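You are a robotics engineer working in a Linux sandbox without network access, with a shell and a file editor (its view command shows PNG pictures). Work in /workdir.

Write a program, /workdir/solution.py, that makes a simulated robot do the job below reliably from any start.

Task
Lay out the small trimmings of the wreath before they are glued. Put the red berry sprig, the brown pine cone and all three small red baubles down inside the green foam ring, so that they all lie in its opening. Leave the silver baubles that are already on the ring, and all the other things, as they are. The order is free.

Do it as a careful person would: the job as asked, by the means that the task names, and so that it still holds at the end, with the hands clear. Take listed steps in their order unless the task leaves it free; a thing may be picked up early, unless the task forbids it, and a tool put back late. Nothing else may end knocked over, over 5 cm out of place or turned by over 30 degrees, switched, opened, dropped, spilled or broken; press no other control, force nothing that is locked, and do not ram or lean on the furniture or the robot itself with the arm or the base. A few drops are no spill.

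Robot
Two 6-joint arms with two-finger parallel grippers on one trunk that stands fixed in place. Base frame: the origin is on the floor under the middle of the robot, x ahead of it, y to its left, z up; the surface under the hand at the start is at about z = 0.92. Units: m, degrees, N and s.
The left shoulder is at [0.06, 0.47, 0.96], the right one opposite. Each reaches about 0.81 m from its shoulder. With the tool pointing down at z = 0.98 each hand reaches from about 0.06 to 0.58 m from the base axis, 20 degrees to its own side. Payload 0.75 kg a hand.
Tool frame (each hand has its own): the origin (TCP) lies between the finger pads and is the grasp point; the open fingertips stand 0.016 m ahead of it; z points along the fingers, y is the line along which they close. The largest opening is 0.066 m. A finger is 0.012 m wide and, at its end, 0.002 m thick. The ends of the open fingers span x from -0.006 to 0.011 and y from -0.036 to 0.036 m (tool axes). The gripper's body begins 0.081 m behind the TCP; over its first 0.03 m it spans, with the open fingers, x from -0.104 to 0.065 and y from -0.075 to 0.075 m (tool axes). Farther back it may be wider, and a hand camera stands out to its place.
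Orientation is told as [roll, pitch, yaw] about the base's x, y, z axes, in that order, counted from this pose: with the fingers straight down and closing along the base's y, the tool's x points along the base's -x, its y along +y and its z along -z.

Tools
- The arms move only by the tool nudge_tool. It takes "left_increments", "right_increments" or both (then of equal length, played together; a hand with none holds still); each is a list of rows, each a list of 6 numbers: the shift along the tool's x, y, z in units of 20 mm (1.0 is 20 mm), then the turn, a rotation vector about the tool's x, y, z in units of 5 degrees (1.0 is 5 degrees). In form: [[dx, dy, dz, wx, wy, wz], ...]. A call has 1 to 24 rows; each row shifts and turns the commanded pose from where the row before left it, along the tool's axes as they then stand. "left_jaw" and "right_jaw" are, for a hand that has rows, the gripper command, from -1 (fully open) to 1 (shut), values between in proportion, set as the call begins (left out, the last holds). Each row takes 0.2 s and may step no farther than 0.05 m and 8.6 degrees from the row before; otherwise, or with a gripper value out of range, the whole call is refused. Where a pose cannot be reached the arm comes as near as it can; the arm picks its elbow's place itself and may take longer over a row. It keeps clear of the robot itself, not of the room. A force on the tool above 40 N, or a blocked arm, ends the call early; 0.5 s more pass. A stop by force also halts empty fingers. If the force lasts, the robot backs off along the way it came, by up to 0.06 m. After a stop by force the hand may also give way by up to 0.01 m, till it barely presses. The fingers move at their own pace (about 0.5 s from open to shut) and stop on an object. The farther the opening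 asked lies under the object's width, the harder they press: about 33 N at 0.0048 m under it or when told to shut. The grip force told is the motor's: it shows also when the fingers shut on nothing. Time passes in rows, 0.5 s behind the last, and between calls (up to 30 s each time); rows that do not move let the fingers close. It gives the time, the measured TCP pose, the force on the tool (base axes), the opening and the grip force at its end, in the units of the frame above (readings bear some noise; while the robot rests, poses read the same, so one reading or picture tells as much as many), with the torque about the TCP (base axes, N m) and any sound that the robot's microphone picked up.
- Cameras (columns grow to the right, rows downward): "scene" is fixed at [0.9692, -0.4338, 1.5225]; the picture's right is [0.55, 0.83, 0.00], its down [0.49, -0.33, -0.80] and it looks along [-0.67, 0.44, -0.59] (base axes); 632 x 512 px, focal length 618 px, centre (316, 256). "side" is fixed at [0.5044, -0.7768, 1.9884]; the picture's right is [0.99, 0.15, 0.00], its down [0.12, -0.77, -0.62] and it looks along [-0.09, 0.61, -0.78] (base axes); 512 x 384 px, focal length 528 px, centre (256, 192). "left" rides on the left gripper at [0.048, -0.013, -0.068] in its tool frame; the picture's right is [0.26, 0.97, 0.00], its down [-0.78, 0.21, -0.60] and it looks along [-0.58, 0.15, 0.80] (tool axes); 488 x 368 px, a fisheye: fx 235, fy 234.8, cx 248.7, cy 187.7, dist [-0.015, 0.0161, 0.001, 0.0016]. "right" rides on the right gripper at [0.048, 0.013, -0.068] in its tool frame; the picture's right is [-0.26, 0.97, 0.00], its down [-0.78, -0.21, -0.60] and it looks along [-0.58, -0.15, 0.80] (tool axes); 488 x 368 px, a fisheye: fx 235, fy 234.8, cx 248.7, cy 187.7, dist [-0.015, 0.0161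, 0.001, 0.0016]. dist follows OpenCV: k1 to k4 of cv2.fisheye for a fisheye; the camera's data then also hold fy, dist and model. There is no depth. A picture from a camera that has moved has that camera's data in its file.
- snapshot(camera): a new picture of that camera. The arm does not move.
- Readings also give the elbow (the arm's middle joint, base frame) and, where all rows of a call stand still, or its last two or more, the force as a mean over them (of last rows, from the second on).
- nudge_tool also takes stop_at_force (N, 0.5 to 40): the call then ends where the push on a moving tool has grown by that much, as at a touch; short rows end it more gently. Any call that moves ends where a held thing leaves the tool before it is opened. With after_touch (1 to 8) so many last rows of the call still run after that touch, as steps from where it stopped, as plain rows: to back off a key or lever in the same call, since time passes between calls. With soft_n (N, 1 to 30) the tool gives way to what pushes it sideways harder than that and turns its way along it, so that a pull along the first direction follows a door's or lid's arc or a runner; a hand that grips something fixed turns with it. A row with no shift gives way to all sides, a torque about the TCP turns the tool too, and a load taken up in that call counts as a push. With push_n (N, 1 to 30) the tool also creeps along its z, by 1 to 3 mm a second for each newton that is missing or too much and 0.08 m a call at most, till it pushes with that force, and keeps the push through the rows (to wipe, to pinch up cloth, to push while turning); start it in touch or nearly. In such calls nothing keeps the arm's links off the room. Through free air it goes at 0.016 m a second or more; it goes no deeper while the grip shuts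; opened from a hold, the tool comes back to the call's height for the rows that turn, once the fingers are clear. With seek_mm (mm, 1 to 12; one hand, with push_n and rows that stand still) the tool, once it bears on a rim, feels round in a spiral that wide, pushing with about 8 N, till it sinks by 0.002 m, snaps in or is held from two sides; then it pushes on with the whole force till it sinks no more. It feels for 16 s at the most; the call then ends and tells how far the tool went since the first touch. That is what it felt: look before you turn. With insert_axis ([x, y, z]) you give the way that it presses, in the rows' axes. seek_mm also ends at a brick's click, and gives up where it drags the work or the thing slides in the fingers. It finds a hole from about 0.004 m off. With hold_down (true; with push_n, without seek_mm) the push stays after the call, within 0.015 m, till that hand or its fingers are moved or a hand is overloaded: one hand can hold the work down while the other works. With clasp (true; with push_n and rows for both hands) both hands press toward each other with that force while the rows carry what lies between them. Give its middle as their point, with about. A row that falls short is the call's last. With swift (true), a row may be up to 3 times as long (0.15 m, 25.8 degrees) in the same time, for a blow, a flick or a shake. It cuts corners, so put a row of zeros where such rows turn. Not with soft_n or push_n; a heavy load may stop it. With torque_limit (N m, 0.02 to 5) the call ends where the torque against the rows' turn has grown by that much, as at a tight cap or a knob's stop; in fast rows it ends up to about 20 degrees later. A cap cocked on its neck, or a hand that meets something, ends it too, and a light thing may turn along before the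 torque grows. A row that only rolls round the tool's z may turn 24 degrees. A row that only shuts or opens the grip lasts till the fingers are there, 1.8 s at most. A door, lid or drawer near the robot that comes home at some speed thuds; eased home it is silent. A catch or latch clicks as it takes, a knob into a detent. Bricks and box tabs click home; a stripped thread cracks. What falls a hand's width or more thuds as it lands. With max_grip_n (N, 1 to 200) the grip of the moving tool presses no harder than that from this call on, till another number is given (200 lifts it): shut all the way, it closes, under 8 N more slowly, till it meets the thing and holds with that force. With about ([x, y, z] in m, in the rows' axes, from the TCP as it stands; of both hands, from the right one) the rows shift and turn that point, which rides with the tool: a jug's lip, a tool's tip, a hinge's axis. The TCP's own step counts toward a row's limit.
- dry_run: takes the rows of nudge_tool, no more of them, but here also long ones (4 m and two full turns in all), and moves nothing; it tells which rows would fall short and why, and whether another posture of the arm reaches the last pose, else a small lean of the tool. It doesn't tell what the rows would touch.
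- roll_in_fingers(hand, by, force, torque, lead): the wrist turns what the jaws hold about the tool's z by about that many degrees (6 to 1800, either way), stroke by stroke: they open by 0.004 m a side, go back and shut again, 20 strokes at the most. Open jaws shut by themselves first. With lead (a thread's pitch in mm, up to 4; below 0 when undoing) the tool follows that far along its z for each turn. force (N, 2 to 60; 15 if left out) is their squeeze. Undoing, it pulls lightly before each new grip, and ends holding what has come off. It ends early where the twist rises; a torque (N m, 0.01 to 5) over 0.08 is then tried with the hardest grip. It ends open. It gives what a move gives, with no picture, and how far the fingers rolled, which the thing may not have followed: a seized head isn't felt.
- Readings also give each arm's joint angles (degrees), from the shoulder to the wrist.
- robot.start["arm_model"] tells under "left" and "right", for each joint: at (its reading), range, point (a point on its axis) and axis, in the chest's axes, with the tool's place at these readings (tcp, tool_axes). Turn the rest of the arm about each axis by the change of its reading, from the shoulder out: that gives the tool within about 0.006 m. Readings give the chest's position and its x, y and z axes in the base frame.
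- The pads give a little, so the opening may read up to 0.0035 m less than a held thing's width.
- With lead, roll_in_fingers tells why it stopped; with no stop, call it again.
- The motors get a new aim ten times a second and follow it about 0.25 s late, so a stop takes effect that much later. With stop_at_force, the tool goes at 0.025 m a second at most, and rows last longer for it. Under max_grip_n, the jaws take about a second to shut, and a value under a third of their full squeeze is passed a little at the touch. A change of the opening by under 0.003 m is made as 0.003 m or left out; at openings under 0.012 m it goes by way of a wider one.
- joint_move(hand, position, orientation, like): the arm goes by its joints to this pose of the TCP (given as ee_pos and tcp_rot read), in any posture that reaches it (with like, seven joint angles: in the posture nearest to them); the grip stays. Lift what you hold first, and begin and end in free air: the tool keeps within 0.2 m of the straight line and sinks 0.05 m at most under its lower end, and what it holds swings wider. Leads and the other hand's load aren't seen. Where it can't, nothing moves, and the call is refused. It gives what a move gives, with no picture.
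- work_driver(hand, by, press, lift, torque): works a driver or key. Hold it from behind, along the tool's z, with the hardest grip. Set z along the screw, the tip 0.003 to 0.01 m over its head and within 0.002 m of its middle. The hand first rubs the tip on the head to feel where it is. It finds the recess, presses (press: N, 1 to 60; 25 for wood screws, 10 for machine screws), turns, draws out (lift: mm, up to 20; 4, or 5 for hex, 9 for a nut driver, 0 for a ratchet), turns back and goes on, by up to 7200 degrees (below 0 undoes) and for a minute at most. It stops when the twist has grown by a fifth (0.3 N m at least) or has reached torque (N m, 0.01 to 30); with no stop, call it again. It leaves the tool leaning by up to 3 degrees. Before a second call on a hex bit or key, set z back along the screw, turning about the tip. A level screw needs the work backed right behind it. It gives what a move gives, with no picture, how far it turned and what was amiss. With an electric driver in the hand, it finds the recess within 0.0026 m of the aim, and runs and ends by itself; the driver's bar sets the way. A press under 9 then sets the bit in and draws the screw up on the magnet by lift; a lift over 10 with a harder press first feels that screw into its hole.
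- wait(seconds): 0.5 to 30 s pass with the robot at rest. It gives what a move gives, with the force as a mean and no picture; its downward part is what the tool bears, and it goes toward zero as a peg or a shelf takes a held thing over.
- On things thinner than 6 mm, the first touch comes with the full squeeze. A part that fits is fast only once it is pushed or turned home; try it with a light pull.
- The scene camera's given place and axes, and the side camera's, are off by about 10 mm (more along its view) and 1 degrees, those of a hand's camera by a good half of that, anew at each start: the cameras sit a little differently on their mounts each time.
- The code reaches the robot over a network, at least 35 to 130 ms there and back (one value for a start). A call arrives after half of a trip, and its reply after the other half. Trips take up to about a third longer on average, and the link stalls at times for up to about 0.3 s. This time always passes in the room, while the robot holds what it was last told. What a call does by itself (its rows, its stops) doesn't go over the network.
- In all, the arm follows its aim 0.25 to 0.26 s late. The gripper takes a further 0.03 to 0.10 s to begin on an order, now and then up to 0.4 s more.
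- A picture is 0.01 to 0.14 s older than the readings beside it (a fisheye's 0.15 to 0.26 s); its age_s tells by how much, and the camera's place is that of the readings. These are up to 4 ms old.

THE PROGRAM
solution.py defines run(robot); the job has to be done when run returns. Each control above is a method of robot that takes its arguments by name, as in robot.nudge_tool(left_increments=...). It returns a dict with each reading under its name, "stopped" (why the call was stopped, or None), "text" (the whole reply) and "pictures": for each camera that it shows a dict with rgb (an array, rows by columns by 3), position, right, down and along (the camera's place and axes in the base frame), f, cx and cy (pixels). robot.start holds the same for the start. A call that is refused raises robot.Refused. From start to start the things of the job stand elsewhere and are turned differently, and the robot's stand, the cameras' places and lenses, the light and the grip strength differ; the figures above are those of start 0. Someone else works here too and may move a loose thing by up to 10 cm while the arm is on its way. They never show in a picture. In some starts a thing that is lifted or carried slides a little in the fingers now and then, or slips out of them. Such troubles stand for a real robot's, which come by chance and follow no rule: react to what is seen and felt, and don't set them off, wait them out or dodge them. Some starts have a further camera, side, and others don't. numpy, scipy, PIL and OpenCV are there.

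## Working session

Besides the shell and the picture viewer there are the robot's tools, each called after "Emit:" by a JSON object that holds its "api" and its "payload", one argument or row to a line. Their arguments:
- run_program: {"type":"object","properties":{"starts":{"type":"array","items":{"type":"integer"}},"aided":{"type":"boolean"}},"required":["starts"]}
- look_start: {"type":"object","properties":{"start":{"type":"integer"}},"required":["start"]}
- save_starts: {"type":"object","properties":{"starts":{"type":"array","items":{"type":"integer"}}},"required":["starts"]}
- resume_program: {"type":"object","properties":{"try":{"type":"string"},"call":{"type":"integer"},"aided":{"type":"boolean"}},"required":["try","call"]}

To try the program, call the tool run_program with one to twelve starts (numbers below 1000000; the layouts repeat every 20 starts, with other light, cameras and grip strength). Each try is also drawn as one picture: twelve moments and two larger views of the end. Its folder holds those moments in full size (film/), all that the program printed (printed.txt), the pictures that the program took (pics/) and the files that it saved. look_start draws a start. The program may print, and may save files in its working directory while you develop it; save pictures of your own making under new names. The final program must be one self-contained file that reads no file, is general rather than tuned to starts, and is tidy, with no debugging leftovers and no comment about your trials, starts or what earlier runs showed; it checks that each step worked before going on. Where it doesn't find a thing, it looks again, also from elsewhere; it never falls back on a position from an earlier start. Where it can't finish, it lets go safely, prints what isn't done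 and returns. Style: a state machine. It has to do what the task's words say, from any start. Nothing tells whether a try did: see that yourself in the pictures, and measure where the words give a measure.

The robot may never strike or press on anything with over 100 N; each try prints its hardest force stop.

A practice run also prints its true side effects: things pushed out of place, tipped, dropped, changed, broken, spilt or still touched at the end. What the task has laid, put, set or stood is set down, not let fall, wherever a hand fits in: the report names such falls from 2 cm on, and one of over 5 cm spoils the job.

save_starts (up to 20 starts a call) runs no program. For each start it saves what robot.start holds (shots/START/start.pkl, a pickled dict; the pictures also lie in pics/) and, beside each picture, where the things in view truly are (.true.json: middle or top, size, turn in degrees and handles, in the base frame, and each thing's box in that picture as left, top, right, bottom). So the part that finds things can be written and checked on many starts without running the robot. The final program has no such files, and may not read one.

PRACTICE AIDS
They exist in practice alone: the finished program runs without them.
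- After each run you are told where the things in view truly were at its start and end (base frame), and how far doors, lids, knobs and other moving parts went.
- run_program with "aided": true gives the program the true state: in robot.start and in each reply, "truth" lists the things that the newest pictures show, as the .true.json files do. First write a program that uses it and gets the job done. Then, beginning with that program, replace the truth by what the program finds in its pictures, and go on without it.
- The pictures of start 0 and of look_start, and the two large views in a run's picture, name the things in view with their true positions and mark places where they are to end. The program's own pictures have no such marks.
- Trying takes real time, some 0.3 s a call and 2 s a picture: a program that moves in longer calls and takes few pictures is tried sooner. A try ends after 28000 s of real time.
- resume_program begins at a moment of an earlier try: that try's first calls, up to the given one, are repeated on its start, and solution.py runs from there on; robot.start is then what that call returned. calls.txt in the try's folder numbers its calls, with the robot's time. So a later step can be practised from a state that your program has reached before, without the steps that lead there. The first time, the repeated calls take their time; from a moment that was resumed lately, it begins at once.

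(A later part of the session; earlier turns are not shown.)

```bash
cd /workdir && cat src/p4_planner.py
```

```text
# ---------------------------------------------------------------------------- planning

HAND_BOXES = np.array([[[-0.020, -0.076, -0.100], [0.025, 0.076, -0.070]],      # finger rail
                       [[0.025, -0.030, -0.095], [0.057, 0.030, -0.066]],       # camera
                       [[-0.104, -0.030, -0.135], [0.065, 0.030, -0.081]],      # body
                       [[-0.036, -0.036, -0.235], [0.036, 0.036, -0.081]]])     # wrist
ARM_RADIUS = 0.038
SPARE_REACH = 0.010
TIP_CLEARANCE = 0.003
RELEASE_GAP = 0.012
YAWS = np.radians(np.arange(0, 360, 15))
GRIPS = np.radians([(0, 0)] + [(tilt, spin) for tilt in (11, 19, 26, 32, 38, 44)
                               for spin in (0, 15, -15, 30, -30, 60, -60, 90, -90, 180)
                               if abs(np.sin(np.radians(tilt)) * np.sin(np.radians(spin))) < 0.23])


def box_distance(a, b, c):
    """Signed distance to a box from the signed distances to its three pairs of faces."""
    outside = np.sqrt(np.maximum(a, 0) ** 2 + np.maximum(b, 0) ** 2 + np.maximum(c, 0) ** 2)
    return outside + np.minimum(np.maximum(np.maximum(a, b), c), 0)


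def hand_gap(positions, axes, opening, spheres, boxes=HAND_BOXES):
    """Least distance between the spheres and the hand at each of its poses."""
    local = (spheres[:, :3] - positions[:, None]).astype(np.float32) @ axes.astype(np.float32)
    x, y, z = np.moveaxis(local, -1, 0).copy()
    depth, across = np.clip(TIP_Z - z, 0, 0.064), np.abs(y) - float(opening) / 2
    gaps = box_distance(0.94 * (np.abs(x - float(PAD[0])) - 0.006 - 0.36 * depth),
                        np.maximum(-across, 0.93 * (across - 0.002 - 0.41 * depth)),
                        np.maximum(z - TIP_Z, -0.072 - z))
    for low, high in boxes.tolist() if len(boxes) else ():
        gaps = np.minimum(gaps, box_distance(*(np.maximum(a - value, value - b)
                                               for value, a, b in zip((x, y, z), low, high))))
    return (gaps - spheres[:, 3]).min(1, initial=1.0)


def arm_gap(link, positions, axes, spheres):
    elbow, wrist = link.joints(positions, axes)
    gaps = []
    for end in (wrist, link.shoulder):
        way, offset = (end - elbow)[:, None], spheres[:, :3] - elbow[:, None]
        share = np.clip((offset * way).sum(-1) / (way ** 2).sum(-1), 0, 1)
        gaps.append(norm(offset - share[..., None] * way) - spheres[:, 3] - ARM_RADIUS)
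    return np.minimum(*gaps).min(1, initial=1.0)


def sphere_gap(bodies, spheres):
    """Least distance between the spheres and each body, itself a set of spheres."""
    gaps = norm(bodies[..., None, :3] - spheres[:, :3]) - bodies[..., None, 3] - spheres[:, 3]
    return gaps.min((-2, -1), initial=1.0)


def near(spheres, positions, distance):
    """The spheres that come within that level distance of any of the positions."""
    cells = np.unique(np.round(positions[:, :2] / 0.02), axis=0) * 0.02
    return spheres[norm(spheres[:, None, :2] - cells).min(1, initial=1.0) < distance + spheres[:, 3] + 0.015]


def tightness(gap, ample=0.03):
    """The cost of a gap: none when ample, and rising steeply toward a touch."""
    return np.maximum(1 - gap / ample, 0) ** 2 + 1.5 * np.maximum(1 - 2.2 * gap / ample, 0) ** 2


def holding_pose(link, kind, points, yaws, grips):
    """Poses that hold a thing of this kind at the points, with the fingertips off the table."""
    shape = np.broadcast_shapes(points.shape[:-1], np.shape(yaws), grips.shape[:-1])
    poses = np.zeros(shape + (6,))
    poses[..., 3:5] = grips[..., :1] * heading(yaws - grips[..., 1])[..., :2]
    poses[..., 5] = yaws
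    axes = axes_of(poses)
    tips = np.array([corner for side in (-1, 1) for corner in finger_corners(kind.opening, side)[:4]])
    position = points - axes @ PAD
    sunk = TABLE_Z + TIP_CLEARANCE - position[..., 2] - (axes[..., 2, :] @ tips.T).min(-1)
    poses[..., :3] = position + axes[..., 2] * (np.maximum(sunk, 0) / axes[..., 2, 2])[..., None]
    bearing = link.bearing(poses[..., :3] - link.hand * axes[..., 2])
    poses[..., 5] = bearing + wrap(yaws - bearing)
    return poses


def raised(link, poses, height):
    """The poses lifted, and drawn toward the shoulder where the reach asks for it."""
    position = link.pull_in(poses[..., :3] + np.multiply.outer(height, UP), axes_of(poses), SPARE_REACH)
    return np.concatenate([position, np.broadcast_to(poses[..., 3:], position.shape)], -1)


def backed(link, poses, distance):
    """The poses drawn back along the fingers."""
    axes = axes_of(poses)
    position = link.pull_in(poses[..., :3] - distance * axes[..., 2], axes, SPARE_REACH)
    return np.concatenate([position, poses[..., 3:]], -1)


def look_pose(link, point, height, twist=0.0, least_tilt=0.0):
    """The most upright pose at that height from which the hand's camera sees the point well."""
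    bearing = link.bearing(point)
    for tilt in np.radians(np.arange(least_tilt, 41, 2)):
        pose = np.r_[0, 0, 0, tilt * heading(bearing)[:2], bearing + twist]
        axes = axes_of(pose)
        camera, sight = axes @ [0.048, 0, -0.068], axes @ [-0.21, 0, 0.98]
        pose[:3] = point + sight * (height + camera[2] - point[2]) / sight[2] - camera
        within = link.pull_in(pose[:3], axes, 0.03)
        if np.allclose(within, pose[:3]):
            break
    return np.r_[within, pose[3:]]


def posture_cost(link, poses):
    """The cost of reaching far, leaning and rolling; infinite where the arm can't take the pose."""
    axes = axes_of(poses)
    elbow, wrist = link.joints(poses[..., :3], axes)
    spare, roll = link.reach - norm(wrist - link.shoulder), np.abs(poses[..., 5] - link.bearing(wrist))
    bend = np.arccos(np.clip((unit(wrist - elbow) * axes[..., 2]).sum(-1), -1, 1))
    body_height = poses[..., 2] + np.minimum(*(axes[..., 2, :] @ [x, 0, -0.081] for x in (-0.104, 0.065))) - TABLE_Z
    cost = (0.25 * np.maximum(1 - spare / 0.04, 0) ** 2 + 0.15 * norm(poses[..., 3:5]) ** 2 + 0.01 * roll ** 2
            + 2.5 * axes[..., 2, 1] ** 2 + tightness(body_height))
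    possible = (spare > SPARE_REACH) & (spare < 0.4) & (roll < np.radians(140)) & (bend < np.radians(105))
    return np.where(possible, cost, np.inf)


def lie(kind, points, yaws):
    """The spheres of things of this kind at the points."""
    body = np.array(kind.body)
    centres = points[..., None, :] + body[:, :1] * heading(yaws)[..., None, :] + body[:, 2:3] * UP
    return np.concatenate([centres, np.broadcast_to(body[:, 3:], centres.shape[:-1] + (1,))], -1)


@dataclass
class Move:
    """One hand takes a thing at the pick pose and sets it down at a point, turned to a yaw."""
    thing: Trimming
    hand: str
    grip: int
    way: int                # 1 where the thing's x points against the hand's yaw
    pick: np.ndarray
    place: np.ndarray
    point: np.ndarray
    yaw: float
    cost: float
    before: "Move" = None   # the other hand's move that first brings the thing within reach


class Options:
    """All the moves that are open to one thing."""

    def __init__(self, moves):
        self.moves, self.relief = moves, 0.0
        if moves:
            self.kind = moves[0].thing.kind
            self.places, points, yaws, self.own_costs = (np.array([getattr(move, name) for move in moves])
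                                                         for name in ("place", "point", "yaw", "cost"))
            self.axes, self.bodies = axes_of(self.places), lie(self.kind, points, yaws)

    def costs(self, laid):
        """The moves' costs among the spheres of the things already laid."""
        if not self.moves:
            return np.zeros(0)
        gaps = hand_gap(self.places[:, :3], self.axes, self.kind.width + RELEASE_GAP, laid, HAND_BOXES[1:2])
        return self.own_costs + tightness(gaps, 0.022) + tightness(sphere_gap(self.bodies, laid), 0.02)


class Planner:
    """Chooses grips, places and paths that keep the hand clear of all that is on the table."""
    RELAY_COST, HOPELESS = 0.4, 3.0

    def __init__(self, links, table):
        self.links, self.table, self.ring_costs = links, table, {}
        self.random = np.random.default_rng(0)
        cells = FINE.xy[::8, ::8].reshape(-1, 2)
        from_ring = norm(cells - table.ring.centre[:2])
        self.ring_cells = cells[from_ring < table.ring.radius - 0.045]
        cells = FINE.xy[::12, ::12][cv2.erode(table.top, disc(0.03))[::12, ::12] > 0]
        shared = np.max([norm(cells - link.shoulder[:2]) - link.reach for link in links.values()], 0) < 0.11
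        self.relay_cells = cells[shared & (norm(cells - table.ring.centre[:2]) > table.ring.radius + 0.05)]

    def pose_cost(self, hand, poses, opening, others, backing=False):
        """The cost of coming down to these poses and of leaving them."""
        link, table, flat = self.links[hand], self.table, poses.reshape(-1, 6)
        cost = posture_cost(link, flat)
        live = np.flatnonzero(cost < 1.0)
        cost[cost >= 1.0] = np.inf
        if not len(live):
            return cost.reshape(poses.shape[:-1])
        gaps, rough = np.ones(len(live)), np.ones(len(live))
        axes = axes_of(flat[live])
        low = near(np.vstack([table.ring.spheres(), others]), flat[live], 0.12)
        clutter = near(table.clutter, flat[live], 0.07)
        ways = [(raised, height) for height in (0.0, 0.025, 0.05, 0.08)]
        for way, distance in ways + [(backed, distance) for distance in (0.025, 0.05, 0.08) if backing]:
            positions = way(link, flat[live], distance)[:, :3]
            gaps = np.minimum(gaps, hand_gap(positions, axes, opening, table.globes))
            if distance < (0.06 if way is backed else 0.01):
                gaps = np.minimum(gaps, arm_gap(link, positions, axes, table.globes))
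                gaps = np.minimum(gaps, hand_gap(positions, axes, opening, low, HAND_BOXES[1:3]) + 0.003)
                rough = np.minimum(rough, hand_gap(positions, axes, opening, clutter, HAND_BOXES[1:3]))
        cost[live] += tightness(gaps) + 0.3 * np.clip(1 - rough / 0.02, 0, 2)
        return cost.reshape(poses.shape[:-1])

    def picks(self, hand, thing, others):
        """The best pose and its cost for each grip and each way round: shapes (grips, 2, ...)."""
        kind = thing.kind
        twists = np.linspace(-kind.twist, kind.twist, 25 if kind is BAUBLE else 7)
        yaws = thing.yaw + np.array([[0], [np.pi]]) + twists
        poses = holding_pose(self.links[hand], kind, thing.centre, yaws, GRIPS[:, None, None])
        cost = self.pose_cost(hand, poses, kind.opening, others, backing=True)
        if kind is not BAUBLE:
            cost += 0.2 * (twists / kind.twist) ** 2
        if kind is SPRIG:
            cost += 25 * axes_of(poses)[..., 2, 1] ** 2
        best = cost.argmin(-1)[..., None]
        return np.take_along_axis(poses, best[..., None], 2)[:, :, 0], np.take_along_axis(cost, best, 2)[:, :, 0]

    def spots(self, hand, kind, cells, opening, others, backing=False):
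        """Poses and costs for a thing at the cells: shapes (cells, yaws, grips, ...)."""
        points = np.c_[cells, np.full(len(cells), TABLE_Z + kind.height)]
        poses = holding_pose(self.links[hand], kind, points[:, None, None], YAWS[:, None], GRIPS)
        bodies = lie(kind, points[:, None], YAWS)
        fit = tightness(sphere_gap(bodies, np.vstack([self.table.fixtures, others])), 0.025)
        fit += tightness(sphere_gap(bodies + [0, 0, 0.04, 0], self.table.globes), 0.015)
        fit = np.stack([fit, np.roll(fit, len(YAWS) // 2, 1)], -1)
        return points, poses, self.pose_cost(hand, poses, opening, others, backing)[..., None] + fit[:, :, None]

    def ring_spots(self, hand, kind):
        if (hand, kind) not in self.ring_costs:
            self.ring_costs[hand, kind] = self.spots(hand, kind, self.ring_cells, kind.width + RELEASE_GAP,
                                                     np.zeros((0, 4)))
        return self.ring_costs[hand, kind]

    def moves(self, hand, thing, picks, spots, count=400):
        """The cheapest moves, one for each spot and yaw."""
        (pick_poses, pick_costs), (points, poses, costs) = picks, spots
        total = np.moveaxis(costs + pick_costs, -1, 2)[:, :, :1 if thing.kind is BAUBLE else 2]
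        best, grips = total.min(-1), total.argmin(-1)
        order = np.argsort(best + 0.2 * self.random.random(best.shape), axis=None)[:count]
        return [Move(thing, hand, grip, way, pick_poses[grip, way], poses[cell, yaw, grip], points[cell],
                     YAWS[yaw] + way * np.pi, best[cell, yaw, way])
                for cell, yaw, way, grip in zip(*np.unravel_index(order, best.shape), grips.ravel()[order])
                if best[cell, yaw, way] < self.HOPELESS]

    def relayed_moves(self, thing, giver, taker, picks, others):
        """The taker's moves into the ring, each after the giver's move to a spot that both reach."""
        kind = thing.kind
        points, poses, costs = self.spots(giver, kind, self.relay_cells, kind.width + RELEASE_GAP, others)
        costs += tightness(sphere_gap(lie(kind, points[:, None], YAWS), self.table.clutter), 0.025)[..., None, None]
        handovers = self.moves(giver, thing, picks, (points, poses, costs))
        if not handovers:
            return []
        taking = self.spots(taker, kind, self.relay_cells, kind.opening, others, backing=True)[2]
        if kind is BAUBLE:
            taking[:] = taking.min(1, keepdims=True)
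        both = []
        for move in handovers:
            cell, yaw = norm(points - move.point).argmin(), int(round(move.yaw / YAWS[1]))
            both.append(move.cost + np.stack([taking[cell, (yaw + way * len(YAWS) // 2) % len(YAWS), :, way]
                                              for way in (0, 1)], -1))
        costs, best = np.min(both, 0) + self.RELAY_COST * (1 + 3 * thing.relays), np.argmin(both, 0)
        moves = self.moves(taker, thing, (picks[0], costs), self.ring_spots(taker, kind))
        for move in moves:
            move.before = handovers[best[move.grip, move.way]]
        return moves

    def options(self, thing, outside):
        """The thing's moves into the ring, and how much easier they get once its neighbours are gone."""
        others, laid = self.table.spheres(without=[thing]), self.table.spheres(without=outside)
        picks = {hand: self.picks(hand, thing, others) for hand in HANDS}
        options = Options([move for hand in HANDS
                           for move in self.moves(hand, thing, picks[hand], self.ring_spots(hand, thing.kind))])
        if options.costs(laid).min(initial=np.inf) > self.RELAY_COST and len(self.relay_cells):
            giver, taker = sorted(HANDS, key=lambda hand: picks[hand][1].min())
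            options = Options(options.moves + self.relayed_moves(thing, giver, taker, picks[giver], others))
        if options.moves:
            best = options.moves[options.costs(laid).argmin()]
            best = best.before or best
            options.relief = (picks[best.hand][1] - np.minimum(self.picks(best.hand, thing, laid)[1], 9))[best.grip, best.way]
        return options

    def next_move(self, outside):
        """The first move of the best layout found for the things outside the ring, or None."""
        jobs = [options for options in (self.options(thing, outside) for thing in outside) if options.moves]
        best_total, best_move = np.inf, None
        for _ in range(25 * len(jobs)):
            total, laid, first = 0.0, self.table.spheres(without=outside), None
            for index in self.random.permutation(len(jobs)):
                job = jobs[index]
                costs = job.costs(laid) - (job.relief if first else 0)
                choice = (costs + job.places[:, :2] @ self.random.normal(0, 1.5, 2)).argmin()
                total += costs[choice] + costs[choice] ** 2 + (0 if first else 3 * job.relief)
                laid, first = np.vstack([laid, job.bodies[choice]]), first or job.moves[choice]
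            if total < best_total and first.cost < self.HOPELESS:
                best_total, best_move = total, first
        return best_move and (best_move.before or best_move)

    def follow(self, move, turned):
        """Fit the pick pose to where the thing lies now; returns whether it is still about as good."""
        thing, others = move.thing, self.table.spheres(without=[move.thing])
        pick = holding_pose(self.links[move.hand], thing.kind, thing.centre, move.pick[5] + turned, GRIPS[move.grip])
        cost = self.pose_cost(move.hand, pick, thing.kind.opening, others, backing=True)
        move.pick = pick
        return cost < move.cost + 0.25

    def route(self, hand, start, goal, margin, load=np.zeros((0, 4)), least_lift=0.0):
        """Poses that lead from the start to above the goal, as low as the margin allows.

        The load is the thing in the hand, as spheres in the tool frame."""
        link, table = self.links[hand], self.table
        share, lifts = np.linspace(0, 1, 17)[:, None], np.arange(least_lift, 0.2, 0.012)
        aside = np.r_[np.cross(UP, goal[:3] - start[:3]), 0, 0, 0]
        best_cost, best_path = np.inf, None
        for bow in (0.0, 0.15, -0.15, 0.3, -0.3):
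            line = start + share * (goal - start) + bow * 4 * share * (1 - share) * aside
            poses = np.array([raised(link, line, lift) for lift in lifts]).reshape(-1, 6)
            positions, axes = poses[:, :3], axes_of(poses)
            spheres = near(np.vstack([table.fixtures, table.spheres(), table.clutter]), poses, 0.14)
            bodies = np.concatenate([positions[:, None] + load[:, :3] @ np.swapaxes(axes, 1, 2),
                                     np.broadcast_to(load[:, 3:], (len(poses), len(load), 1))], -1)
            gaps = np.min([hand_gap(positions, axes, FULL_OPENING, spheres), sphere_gap(bodies, spheres),
                           arm_gap(link, positions, axes, table.globes)], 0).reshape(len(lifts), -1)
            gaps = np.minimum.accumulate(gaps[::-1])[::-1]
            needed = lifts[(gaps >= np.minimum(margin, gaps[-1])).argmax(0)]
            apart = norm(line[:, None, :2] - line[:, :2])
            needed = (needed - 0.8 * np.maximum(apart - apart[0, 1], 0)).max(1)
            path = raised(link, line, needed)
            off_table = 1 - FINE.look_up(table.top, path).mean() if len(load) else 0
            cost = needed.mean() + 0.05 * abs(bow) + 0.1 * off_table + 5 * max(margin - gaps[-1].min(), 0)
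            if cost < best_cost:
                best_cost, best_path = cost, path
        return best_path
```

```bash
cd /workdir && cat src/p3_perception.py
```

```text
# ---------------------------------------------------------------------------- perception

@dataclass(frozen=True)
class Kind:
    """A sort of trimming; its frame has its origin at the grasp point and x along its length."""
    name: str
    count: int
    height: float           # of the grasp point over the table
    width: float            # between the fingers
    least_width: float      # under which the fingers are empty
    opening: float          # of the fingers before the grasp
    twist: float            # how far the fingers may be turned from square
    body: tuple             # spheres (x, y, z, radius) that cover it


BAUBLE = Kind("red bauble", 3, 0.0175, 0.035, 0.022, 0.054, np.pi,
              ((0, 0, 0, 0.0175), (0, 0, 0.02, 0.005)))
CONE = Kind("pine cone", 1, 0.019, 0.040, 0.018, 0.062, np.radians(30),
            ((-0.009, 0, 0, 0.02), (0.009, 0, 0, 0.02), (-0.05, 0, 0.012, 0.002), (0.05, 0, 0.012, 0.002)))
SPRIG = Kind("berry sprig", 1, 0.010, 0.020, 0.0012, 0.050, np.radians(8),
             ((0, 0, 0, 0.012), (-0.03, 0, 0.002, 0.016), (-0.05, 0, 0.002, 0.015),
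              (0.025, 0, -0.003, 0.003), (0.045, 0, -0.004, 0.003), (0.065, 0, -0.005, 0.003)))
KINDS = (BAUBLE, CONE, SPRIG)


@dataclass(eq=False)
class Trimming:
    kind: Kind
    centre: np.ndarray
    yaw: float = 0.0
    score: float = 1.0
    blur: float = 1.0       # metres to a pixel in the picture that showed it
    relays: int = 0

    def spheres(self):
        body = np.array(self.kind.body)
        return np.c_[self.centre + body[:, :3] @ turn(self.yaw * UP).T, body[:, 3]]


@dataclass
class Ring:
    centre: np.ndarray
    radius: float
    TUBE = 0.016

    def spheres(self, count=60):
        line = self.centre + self.radius * heading(np.arange(count) * 2 * np.pi / count)
        return np.c_[line, np.full(count, self.TUBE)]

    def room(self, spheres):
        """Least distance from sphere(s) outward to the ring's inner edge."""
        return (self.radius - self.TUBE - norm((spheres[..., :2] - self.centre[:2])) - spheres[..., 3]).min(-1)


def table_pixels(view):
    """Colours of the picture where the middle of the table lies."""
    cells = COARSE.points(TABLE_Z)[(np.abs(COARSE.xy - [0.55, 0.0]) < [0.25, 0.35]).all(-1)]
    uv = view.camera.project(cells[::3])
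    columns, rows = np.rint(uv[sample(view.clear, uv) > 0.99]).astype(int).T
    return view.rgb[rows, columns]


def colour_cast(views):
    """The table's colour in one camera, as logarithms over its green."""
    pixels = np.concatenate([table_pixels(view) for view in views] + [[[200, 175, 145]]])
    pixels = pixels[(pixels.max(1) < 240) & (pixels.min(1) > 70)]
    return np.median(np.log(pixels / pixels[:, 1:2]), 0)


def colours(view, cast):
    """Masks of the red, green and brown pixels, judged against the table's own colour."""
    shade, top = np.log(view.rgb + 8) - cast, view.rgb.max(-1)
    redness, yellowness = shade[..., 0] - shade[..., 1], shade[..., 1] - shade[..., 2]
    dark = view.rgb[..., 1] < 0.56 * np.percentile(np.r_[table_pixels(view)[:, 1], 170], 70)
    red = (redness - 0.7 * np.maximum(yellowness, 0) > 0.46) & (top > 35)
    green = (yellowness - 2 * redness > 0.3) & (redness < -0.02) & (top > 35) & (top < 243)
    brown = (redness + 0.3 * yellowness > 0.15) & dark & ~red
    return red.astype(np.float32), green.astype(np.float32), brown.astype(np.float32)


def blot(mask, outlines):
    """Zero the mask inside the hull of each outline."""
    for outline in outlines:
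        cv2.fillConvexPoly(mask, cv2.convexHull(np.clip(np.rint(outline), -4000, 4000).astype(np.int32)), 0)
    return mask


def sphere_outlines(camera, spheres, margin):
    return [camera.project(sphere[:3] + camera.spokes(sphere[:3], (sphere[3] + margin) * np.eye(3), 20))
            for sphere in spheres if (sphere[:3] - camera.position) @ camera.axes[:, 2] > 0]


def mask_hidden(view, calibration, globes=()):
    """Mark what the hand's own fingers, the lens's rim and the large baubles hide."""
    view.clear[:] = 1
    blot(view.clear, sphere_outlines(view.camera, globes, 0.003))
    if view.on_hand:
        mount = calibration.mount(view)
        for side in (-1, 1):
            corners = finger_corners(view.opening, side)
            edges = corners[:, None, None] + np.linspace(0, 1, 5)[:, None] * (corners - corners[:, None])[:, :, None]
            blot(view.clear, [mount.project(edges.reshape(-1, 3))])
        rows, columns = np.indices(view.clear.shape)
        view.clear[norm(np.dstack([columns, rows]) - mount.centre) > 1.03 * mount.focal[0]] = 0
        view.clear[:] = cv2.erode(view.clear, np.ones((5, 5)))


def from_above(view, mask, grid, height):
    """A picture's mask, drawn on the grid at that height over the table."""
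    points = grid.points(TABLE_Z + height)
    u, v = np.moveaxis(view.camera.project(points).astype(np.float32), -1, 0)
    return cv2.remap(mask, u, v, cv2.INTER_LINEAR) * (unit(points - view.camera.position)[..., 2] < -0.4)


def peaks(points, scores, least, spacing, most=8):
    """Indices of the best scores that lie at least that far from each other."""
    found, scores = [], scores.copy()
    while len(found) < most and len(scores) and scores.max() >= least:
        found.append(scores.argmax())
        scores[norm(points - points[found[-1]]) < spacing] = -np.inf
    return found


def silhouette(view, mask, centres, shape):
    """How well the mask fills the ellipsoid(s) and ends at the outline: 1 at best."""
    spokes = view.camera.spokes(centres, shape, 20)
    means = []
    for scales in ((0.4, 0.7, 0.9), (1.1, 1.3)):
        uv = view.camera.project(centres[:, None, None] + np.array(scales)[:, None, None] * spokes[:, None])
        seen = sample(view.clear, uv)
        means.append(((sample(mask, uv) * seen).sum((1, 2)) / (seen.sum((1, 2)) + 1e-6), seen.mean((1, 2))))
    (inside, inside_seen), (outside, outside_seen) = means
    return (inside - outside) * np.clip(np.minimum(inside_seen, outside_seen) / 0.6, 0, 1)


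def best_spot(points, scores, index, slack=0.08):
    """Middle of the top of the scores' peak at that index."""
    weights = np.maximum(scores - scores[index] + slack, 0) * (norm(points - points[index]) < 0.008)
    return weights @ points / weights.sum()


def find_baubles(view, red):
    points = FINE.points(TABLE_Z + BAUBLE.height)[blur(from_above(view, red, FINE, BAUBLE.height), 4) > 0.45]
    scores = silhouette(view, red, points, BAUBLE.height * np.eye(3))
    return [Trimming(BAUBLE, best_spot(points, scores, index), score=scores[index])
            for index in peaks(points, scores, 0.62, 0.028)]


def find_cones(view, brown):
    brown = cv2.morphologyEx(brown, cv2.MORPH_CLOSE, np.ones((5, 5) if view.on_hand else (3, 3)))
    above = from_above(view, brown * view.clear, COARSE, CONE.height)
    stands_out = (blur(above, 3) - blur(above, 12)).ravel()
    cells, yaws, cones = COARSE.points(TABLE_Z + CONE.height).reshape(-1, 3), np.radians(np.arange(0, 180, 15)), []
    for cell in cells[peaks(cells, stands_out, 0.3, 0.04)]:
        points = FINE.points(cell[2])[norm(FINE.xy - cell[:2]) < 0.012]
        scores = np.array([silhouette(view, brown, points, turn(yaw * UP) * [0.027, 0.019, 0.019]) for yaw in yaws])
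        centre = best_spot(points, scores.max(0), scores.max(0).argmax())
        around = view.camera.project(centre + view.camera.spokes(centre, 0.038 * np.eye(3), 40))
        score = scores.max() - sample(brown * view.clear, around).mean()
        if score > 0.6:
            cones.append(Trimming(CONE, centre, np.angle(scores.max(1) @ np.exp(2j * yaws)) / 2, score))
    return cones


def find_sprigs(view, red, green):
    """A sprig is a loose cluster of red with its leaves a few centimetres off."""
    berries, leaves = (from_above(view, mask * view.clear, FINE, SPRIG.height) for mask in (red, green))
    cells, sprigs = FINE.points(TABLE_Z + SPRIG.height).reshape(-1, 3), []
    density, leafiness = blur(berries, 7).ravel(), blur(leaves, 4).ravel()

    def middle(mask, point, radius):
        for _ in range(3):
            near = norm(cells - point) < radius
            weights = mask.ravel()[near] + 1e-9
            point = weights @ cells[near] / weights.sum()
        return point

    for index in peaks(cells, density, 0.1, 0.04):
        cluster = middle(berries, cells[index], 0.028)
        beside = leafiness * (np.abs(norm(cells - cluster) - 0.04) < 0.012)
        if beside.max() > 0.15 and density[index] < 0.8:
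            centre = middle(leaves, cells[beside.argmax()], 0.02)
            yaw = np.arctan2(*(centre - cluster)[1::-1])
            sprigs.append(Trimming(SPRIG, centre, yaw, min(1.0, 3 * density[index], 2 * beside.max())))
    return sprigs


def find_trimmings(view, cast, ring):
    red, green, brown = colours(view, cast)
    baubles = find_baubles(view, red)
    for bauble in baubles:
        outlines = sphere_outlines(view.camera, bauble.spheres(), 0.004)
        blot(red, outlines)
        blot(brown, outlines)
    blot(green, sphere_outlines(view.camera, ring.spheres(), 0.007))
    found = baubles + find_cones(view, brown) + find_sprigs(view, red, green)
    for thing in found:
        thing.blur = norm(thing.centre - view.camera.position) / view.camera.focal[0]
    return found


def find_ring(views, casts):
    """The circle on which the views' green lies, or None."""
    greens = [from_above(view, colours(view, casts[view.name])[1] * view.clear, COARSE, Ring.TUBE) for view in views]
    green = np.sum(greens, 0) / np.maximum(np.sum([from_above(view, view.clear, COARSE, Ring.TUBE)
                                                   for view in views], 0), 1)
    distance = COARSE.step * np.hypot(*np.mgrid[-75:76, -75:76])
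    best, circle = 0.25, None
    for radius in np.arange(0.11, 0.21, 0.006):
        band = np.abs(distance - radius) < 0.01
        votes = cv2.filter2D(green, -1, (band / band.sum()).astype(np.float32), borderType=cv2.BORDER_CONSTANT)
        if votes.max() > best:
            best, circle = votes.max(), np.r_[COARSE.xy.reshape(-1, 2)[votes.argmax()], radius]
    if circle is None:
        return None
    for _ in range(3):
        near = np.abs(norm(COARSE.xy - circle[:2]) - circle[2]) < 0.03
        circle = least_squares(lambda c: (norm(COARSE.xy[near] - c[:2]) - c[2]) * green[near], circle).x
    return Ring(np.r_[circle[:2], TABLE_Z + Ring.TUBE], circle[2])


def edge_directions(view, tolerance):
    """Thin edges as vectors of their doubled angle, so that opposite edges agree, spread sideways."""
    shade = 1000 * blur(np.log(view.rgb + 20), 1.0)
    across, down = np.gradient(shade, axis=1), np.gradient(shade, axis=0)
    edges = cv2.Canny(across.astype(np.int16), down.astype(np.int16), 10, 25, L2gradient=True) > 0
    doubled = ((across + 1j * down) ** 2).sum(-1)
    sigma = tolerance * view.camera.focal[0] / (view.camera.position[2] - TABLE_Z)
    field = doubled / (np.abs(doubled) + 30 ** 2) * edges * view.clear * 2.5 * sigma
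    return blur(field.real, sigma) + 1j * blur(field.imag, sigma)


def roundness(views, fields, centres, radius):
    """How well edges follow the outline of sphere(s) in all the views."""
    total, seen = 0.0, 0.0
    for view, edges in zip(views, fields):
        uv = view.camera.project(centres[:, None] + view.camera.spokes(centres, radius * np.eye(3), 24))
        outward = unit(uv - uv.mean(1, keepdims=True)) @ [1, 1j]
        total += (sample(edges, uv) * outward.conj() ** 2).real.mean(1)
        seen += sample(view.clear, uv).mean(1)
    return total / (seen + 1.5)


def find_globes(views):
    """The large baubles, as rows of (x, y, z, radius)."""
    rough, sharp = ([edge_directions(view, tolerance) for view in views] for tolerance in (0.004, 0.0015))
    cells = COARSE.xy[::3, ::3].reshape(-1, 2)
    spheres, scores = [], []
    for radius in (0.039, 0.048):
        for lift in (0.003, 0.016, 0.029):
            centres = np.c_[cells, np.full(len(cells), TABLE_Z + radius + lift)]
            spheres.append(np.c_[centres, np.full(len(cells), radius)])
            scores.append(roundness(views, rough, centres, radius))
    spheres, scores, fits = np.concatenate(spheres), np.concatenate(scores), []
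    for sphere in spheres[peaks(spheres, scores, 0.06, 0.04, most=24)]:
        fits.append(minimize(lambda s: -roundness(views, sharp, s[None, :3], s[3])[0], sphere, method="Nelder-Mead",
                             options=dict(initial_simplex=sphere + 0.004 * np.eye(5, 4), xatol=5e-4, maxfev=120)))
    spheres, scores = np.array([fit.x for fit in fits]).reshape(-1, 4), np.array([-fit.fun for fit in fits])
    return spheres[peaks(spheres, scores, 0.31, 0.06, most=24)]


def disc(radius):
    size = 2 * int(round(radius / FINE.step)) + 1
    return cv2.getStructuringElement(cv2.MORPH_ELLIPSE, (size, size))


def map_table(views, known):
    """Masks of the table's top, and of the clutter on it besides the known spheres.

    The top is bare where the views agree on its grain."""
    for view in views:
        blot(view.clear, sphere_outlines(view.camera, known, 0.003))
    grains, seen = np.moveaxis(np.array([table_grain(view, FINE) for view in views]), 1, 0)
    energy = (grains ** 2).sum(0)
    agreement = blur(grains.sum(0) ** 2 - energy, 5) / (blur(np.maximum(seen.sum(0) - 1, 0) * energy, 5) + 0.05)
    bare = cv2.morphologyEx((agreement > 0.25).astype(np.uint8), cv2.MORPH_OPEN, disc(0.009))
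    for sphere in known:
        bare[norm(FINE.xy - sphere[:2]) < sphere[3] + 0.012] = 1
    labels, _ = ndimage.label(cv2.morphologyEx(bare, cv2.MORPH_CLOSE, disc(0.009)))
    largest = labels == np.bincount(labels.ravel(), bare.ravel()).argmax()
    top = cv2.erode(1 - blot(np.ones_like(bare), [np.argwhere(largest)[:, ::-1]]), disc(0.018))
    return top, cv2.morphologyEx(top & ~bare & 1, cv2.MORPH_OPEN, disc(0.021))


def best_supported(sightings, kind):
    """The places of this kind on which the most pictures agree, each as its sharpest one saw it."""
    own = [thing for thing in sightings if thing.kind is kind]
    centres = np.array([thing.centre for thing in own]).reshape(-1, 3)
    agree = norm(centres[:, None] - centres) < (0.005 if kind is BAUBLE else 0.008)
    support = agree @ np.maximum([thing.score - 0.5 for thing in own], 0.05)
    return [max((thing for thing, near in zip(own, agree[index]) if near),
                key=lambda thing: thing.score ** 4 / thing.blur)
            for index in peaks(centres, support, 0.25, 0.028, kind.count)]


class Table:
    """What is known of the table and of the things on it."""
    CLUTTER_HEIGHT = 0.052

    def __init__(self, views, calibration):
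        self.calibration = calibration
        for view in views:
            mask_hidden(view, calibration)
        self.globes = find_globes(views)
        for view in views:
            mask_hidden(view, calibration, self.globes)
        self.casts = {name: colour_cast([view for view in views if view.name == name])
                      for name in calibration.values}
        self.ring = find_ring(views, self.casts)
        if self.ring is None:
            return
        self.things = []
        self.recount(views)
        self.fixtures = np.vstack([self.ring.spheres(), self.globes])
        self.top, clutter = map_table(views, np.vstack([self.fixtures, self.spheres()]))
        clutter[norm(FINE.xy - self.ring.centre[:2]) < self.ring.radius + 0.04] = 0
        for globe in self.globes[norm(self.globes[:, :2] - self.ring.centre[:2]) > self.ring.radius + 0.1]:
            clutter[norm(FINE.xy - globe[:2]) < globe[3] + 0.016] = 1       # the box that holds it
        cells = FINE.xy[::8, ::8][cv2.erode(clutter, disc(0.009))[::8, ::8] > 0]
        self.clutter = np.c_[cells, np.tile([TABLE_Z + self.CLUTTER_HEIGHT - 0.012, 0.012], (len(cells), 1))]

    def spheres(self, without=()):
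        """The trimmings as spheres."""
        return np.vstack([np.zeros((0, 4))] + [thing.spheres() for thing in self.things if thing not in without])

    def sightings(self, view):
        mask_hidden(view, self.calibration, self.globes)
        return find_trimmings(view, self.casts[view.name], self.ring)

    def recount(self, views):
        """Forget the trimmings and find them anew in these views."""
        sightings = [thing for view in views for thing in self.sightings(view)]
        self.things = [thing for kind in KINDS for thing in best_supported(sightings, kind)]

    def shows(self, view, thing):
        """Whether the view would show the thing plainly if it lay where it was last seen."""
        uv = view.camera.project(thing.centre + view.camera.spokes(thing.centre, 0.022 * np.eye(3), 12))
        return view.on_hand and norm(thing.centre - view.camera.position) < 0.35 and sample(view.clear, uv).min() > 0.99

    def update(self, view):
        """Follow the trimmings in a new picture; returns those that it shows."""
        sightings, seen = self.sightings(view), []
        for reach, least in ((0.02, 0.0), (0.13, 0.7)):
            for thing in self.things:
                near = [other for other in sightings if other.kind is thing.kind and other.score > least
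                        and norm(other.centre - thing.centre) < reach]
                if thing not in seen and near and (reach < 0.03 or self.shows(view, thing)):
                    other = max(near, key=lambda other: other.score)
                    sightings.remove(other)
                    seen.append(thing)
                    if other.blur < 1.5 * thing.blur or norm(other.centre - thing.centre) > 0.01:
                        thing.centre, thing.yaw, thing.blur = other.centre, other.yaw, other.blur
        self.things = [thing for thing in self.things if thing in seen or not self.shows(view, thing)]
        return seen
```

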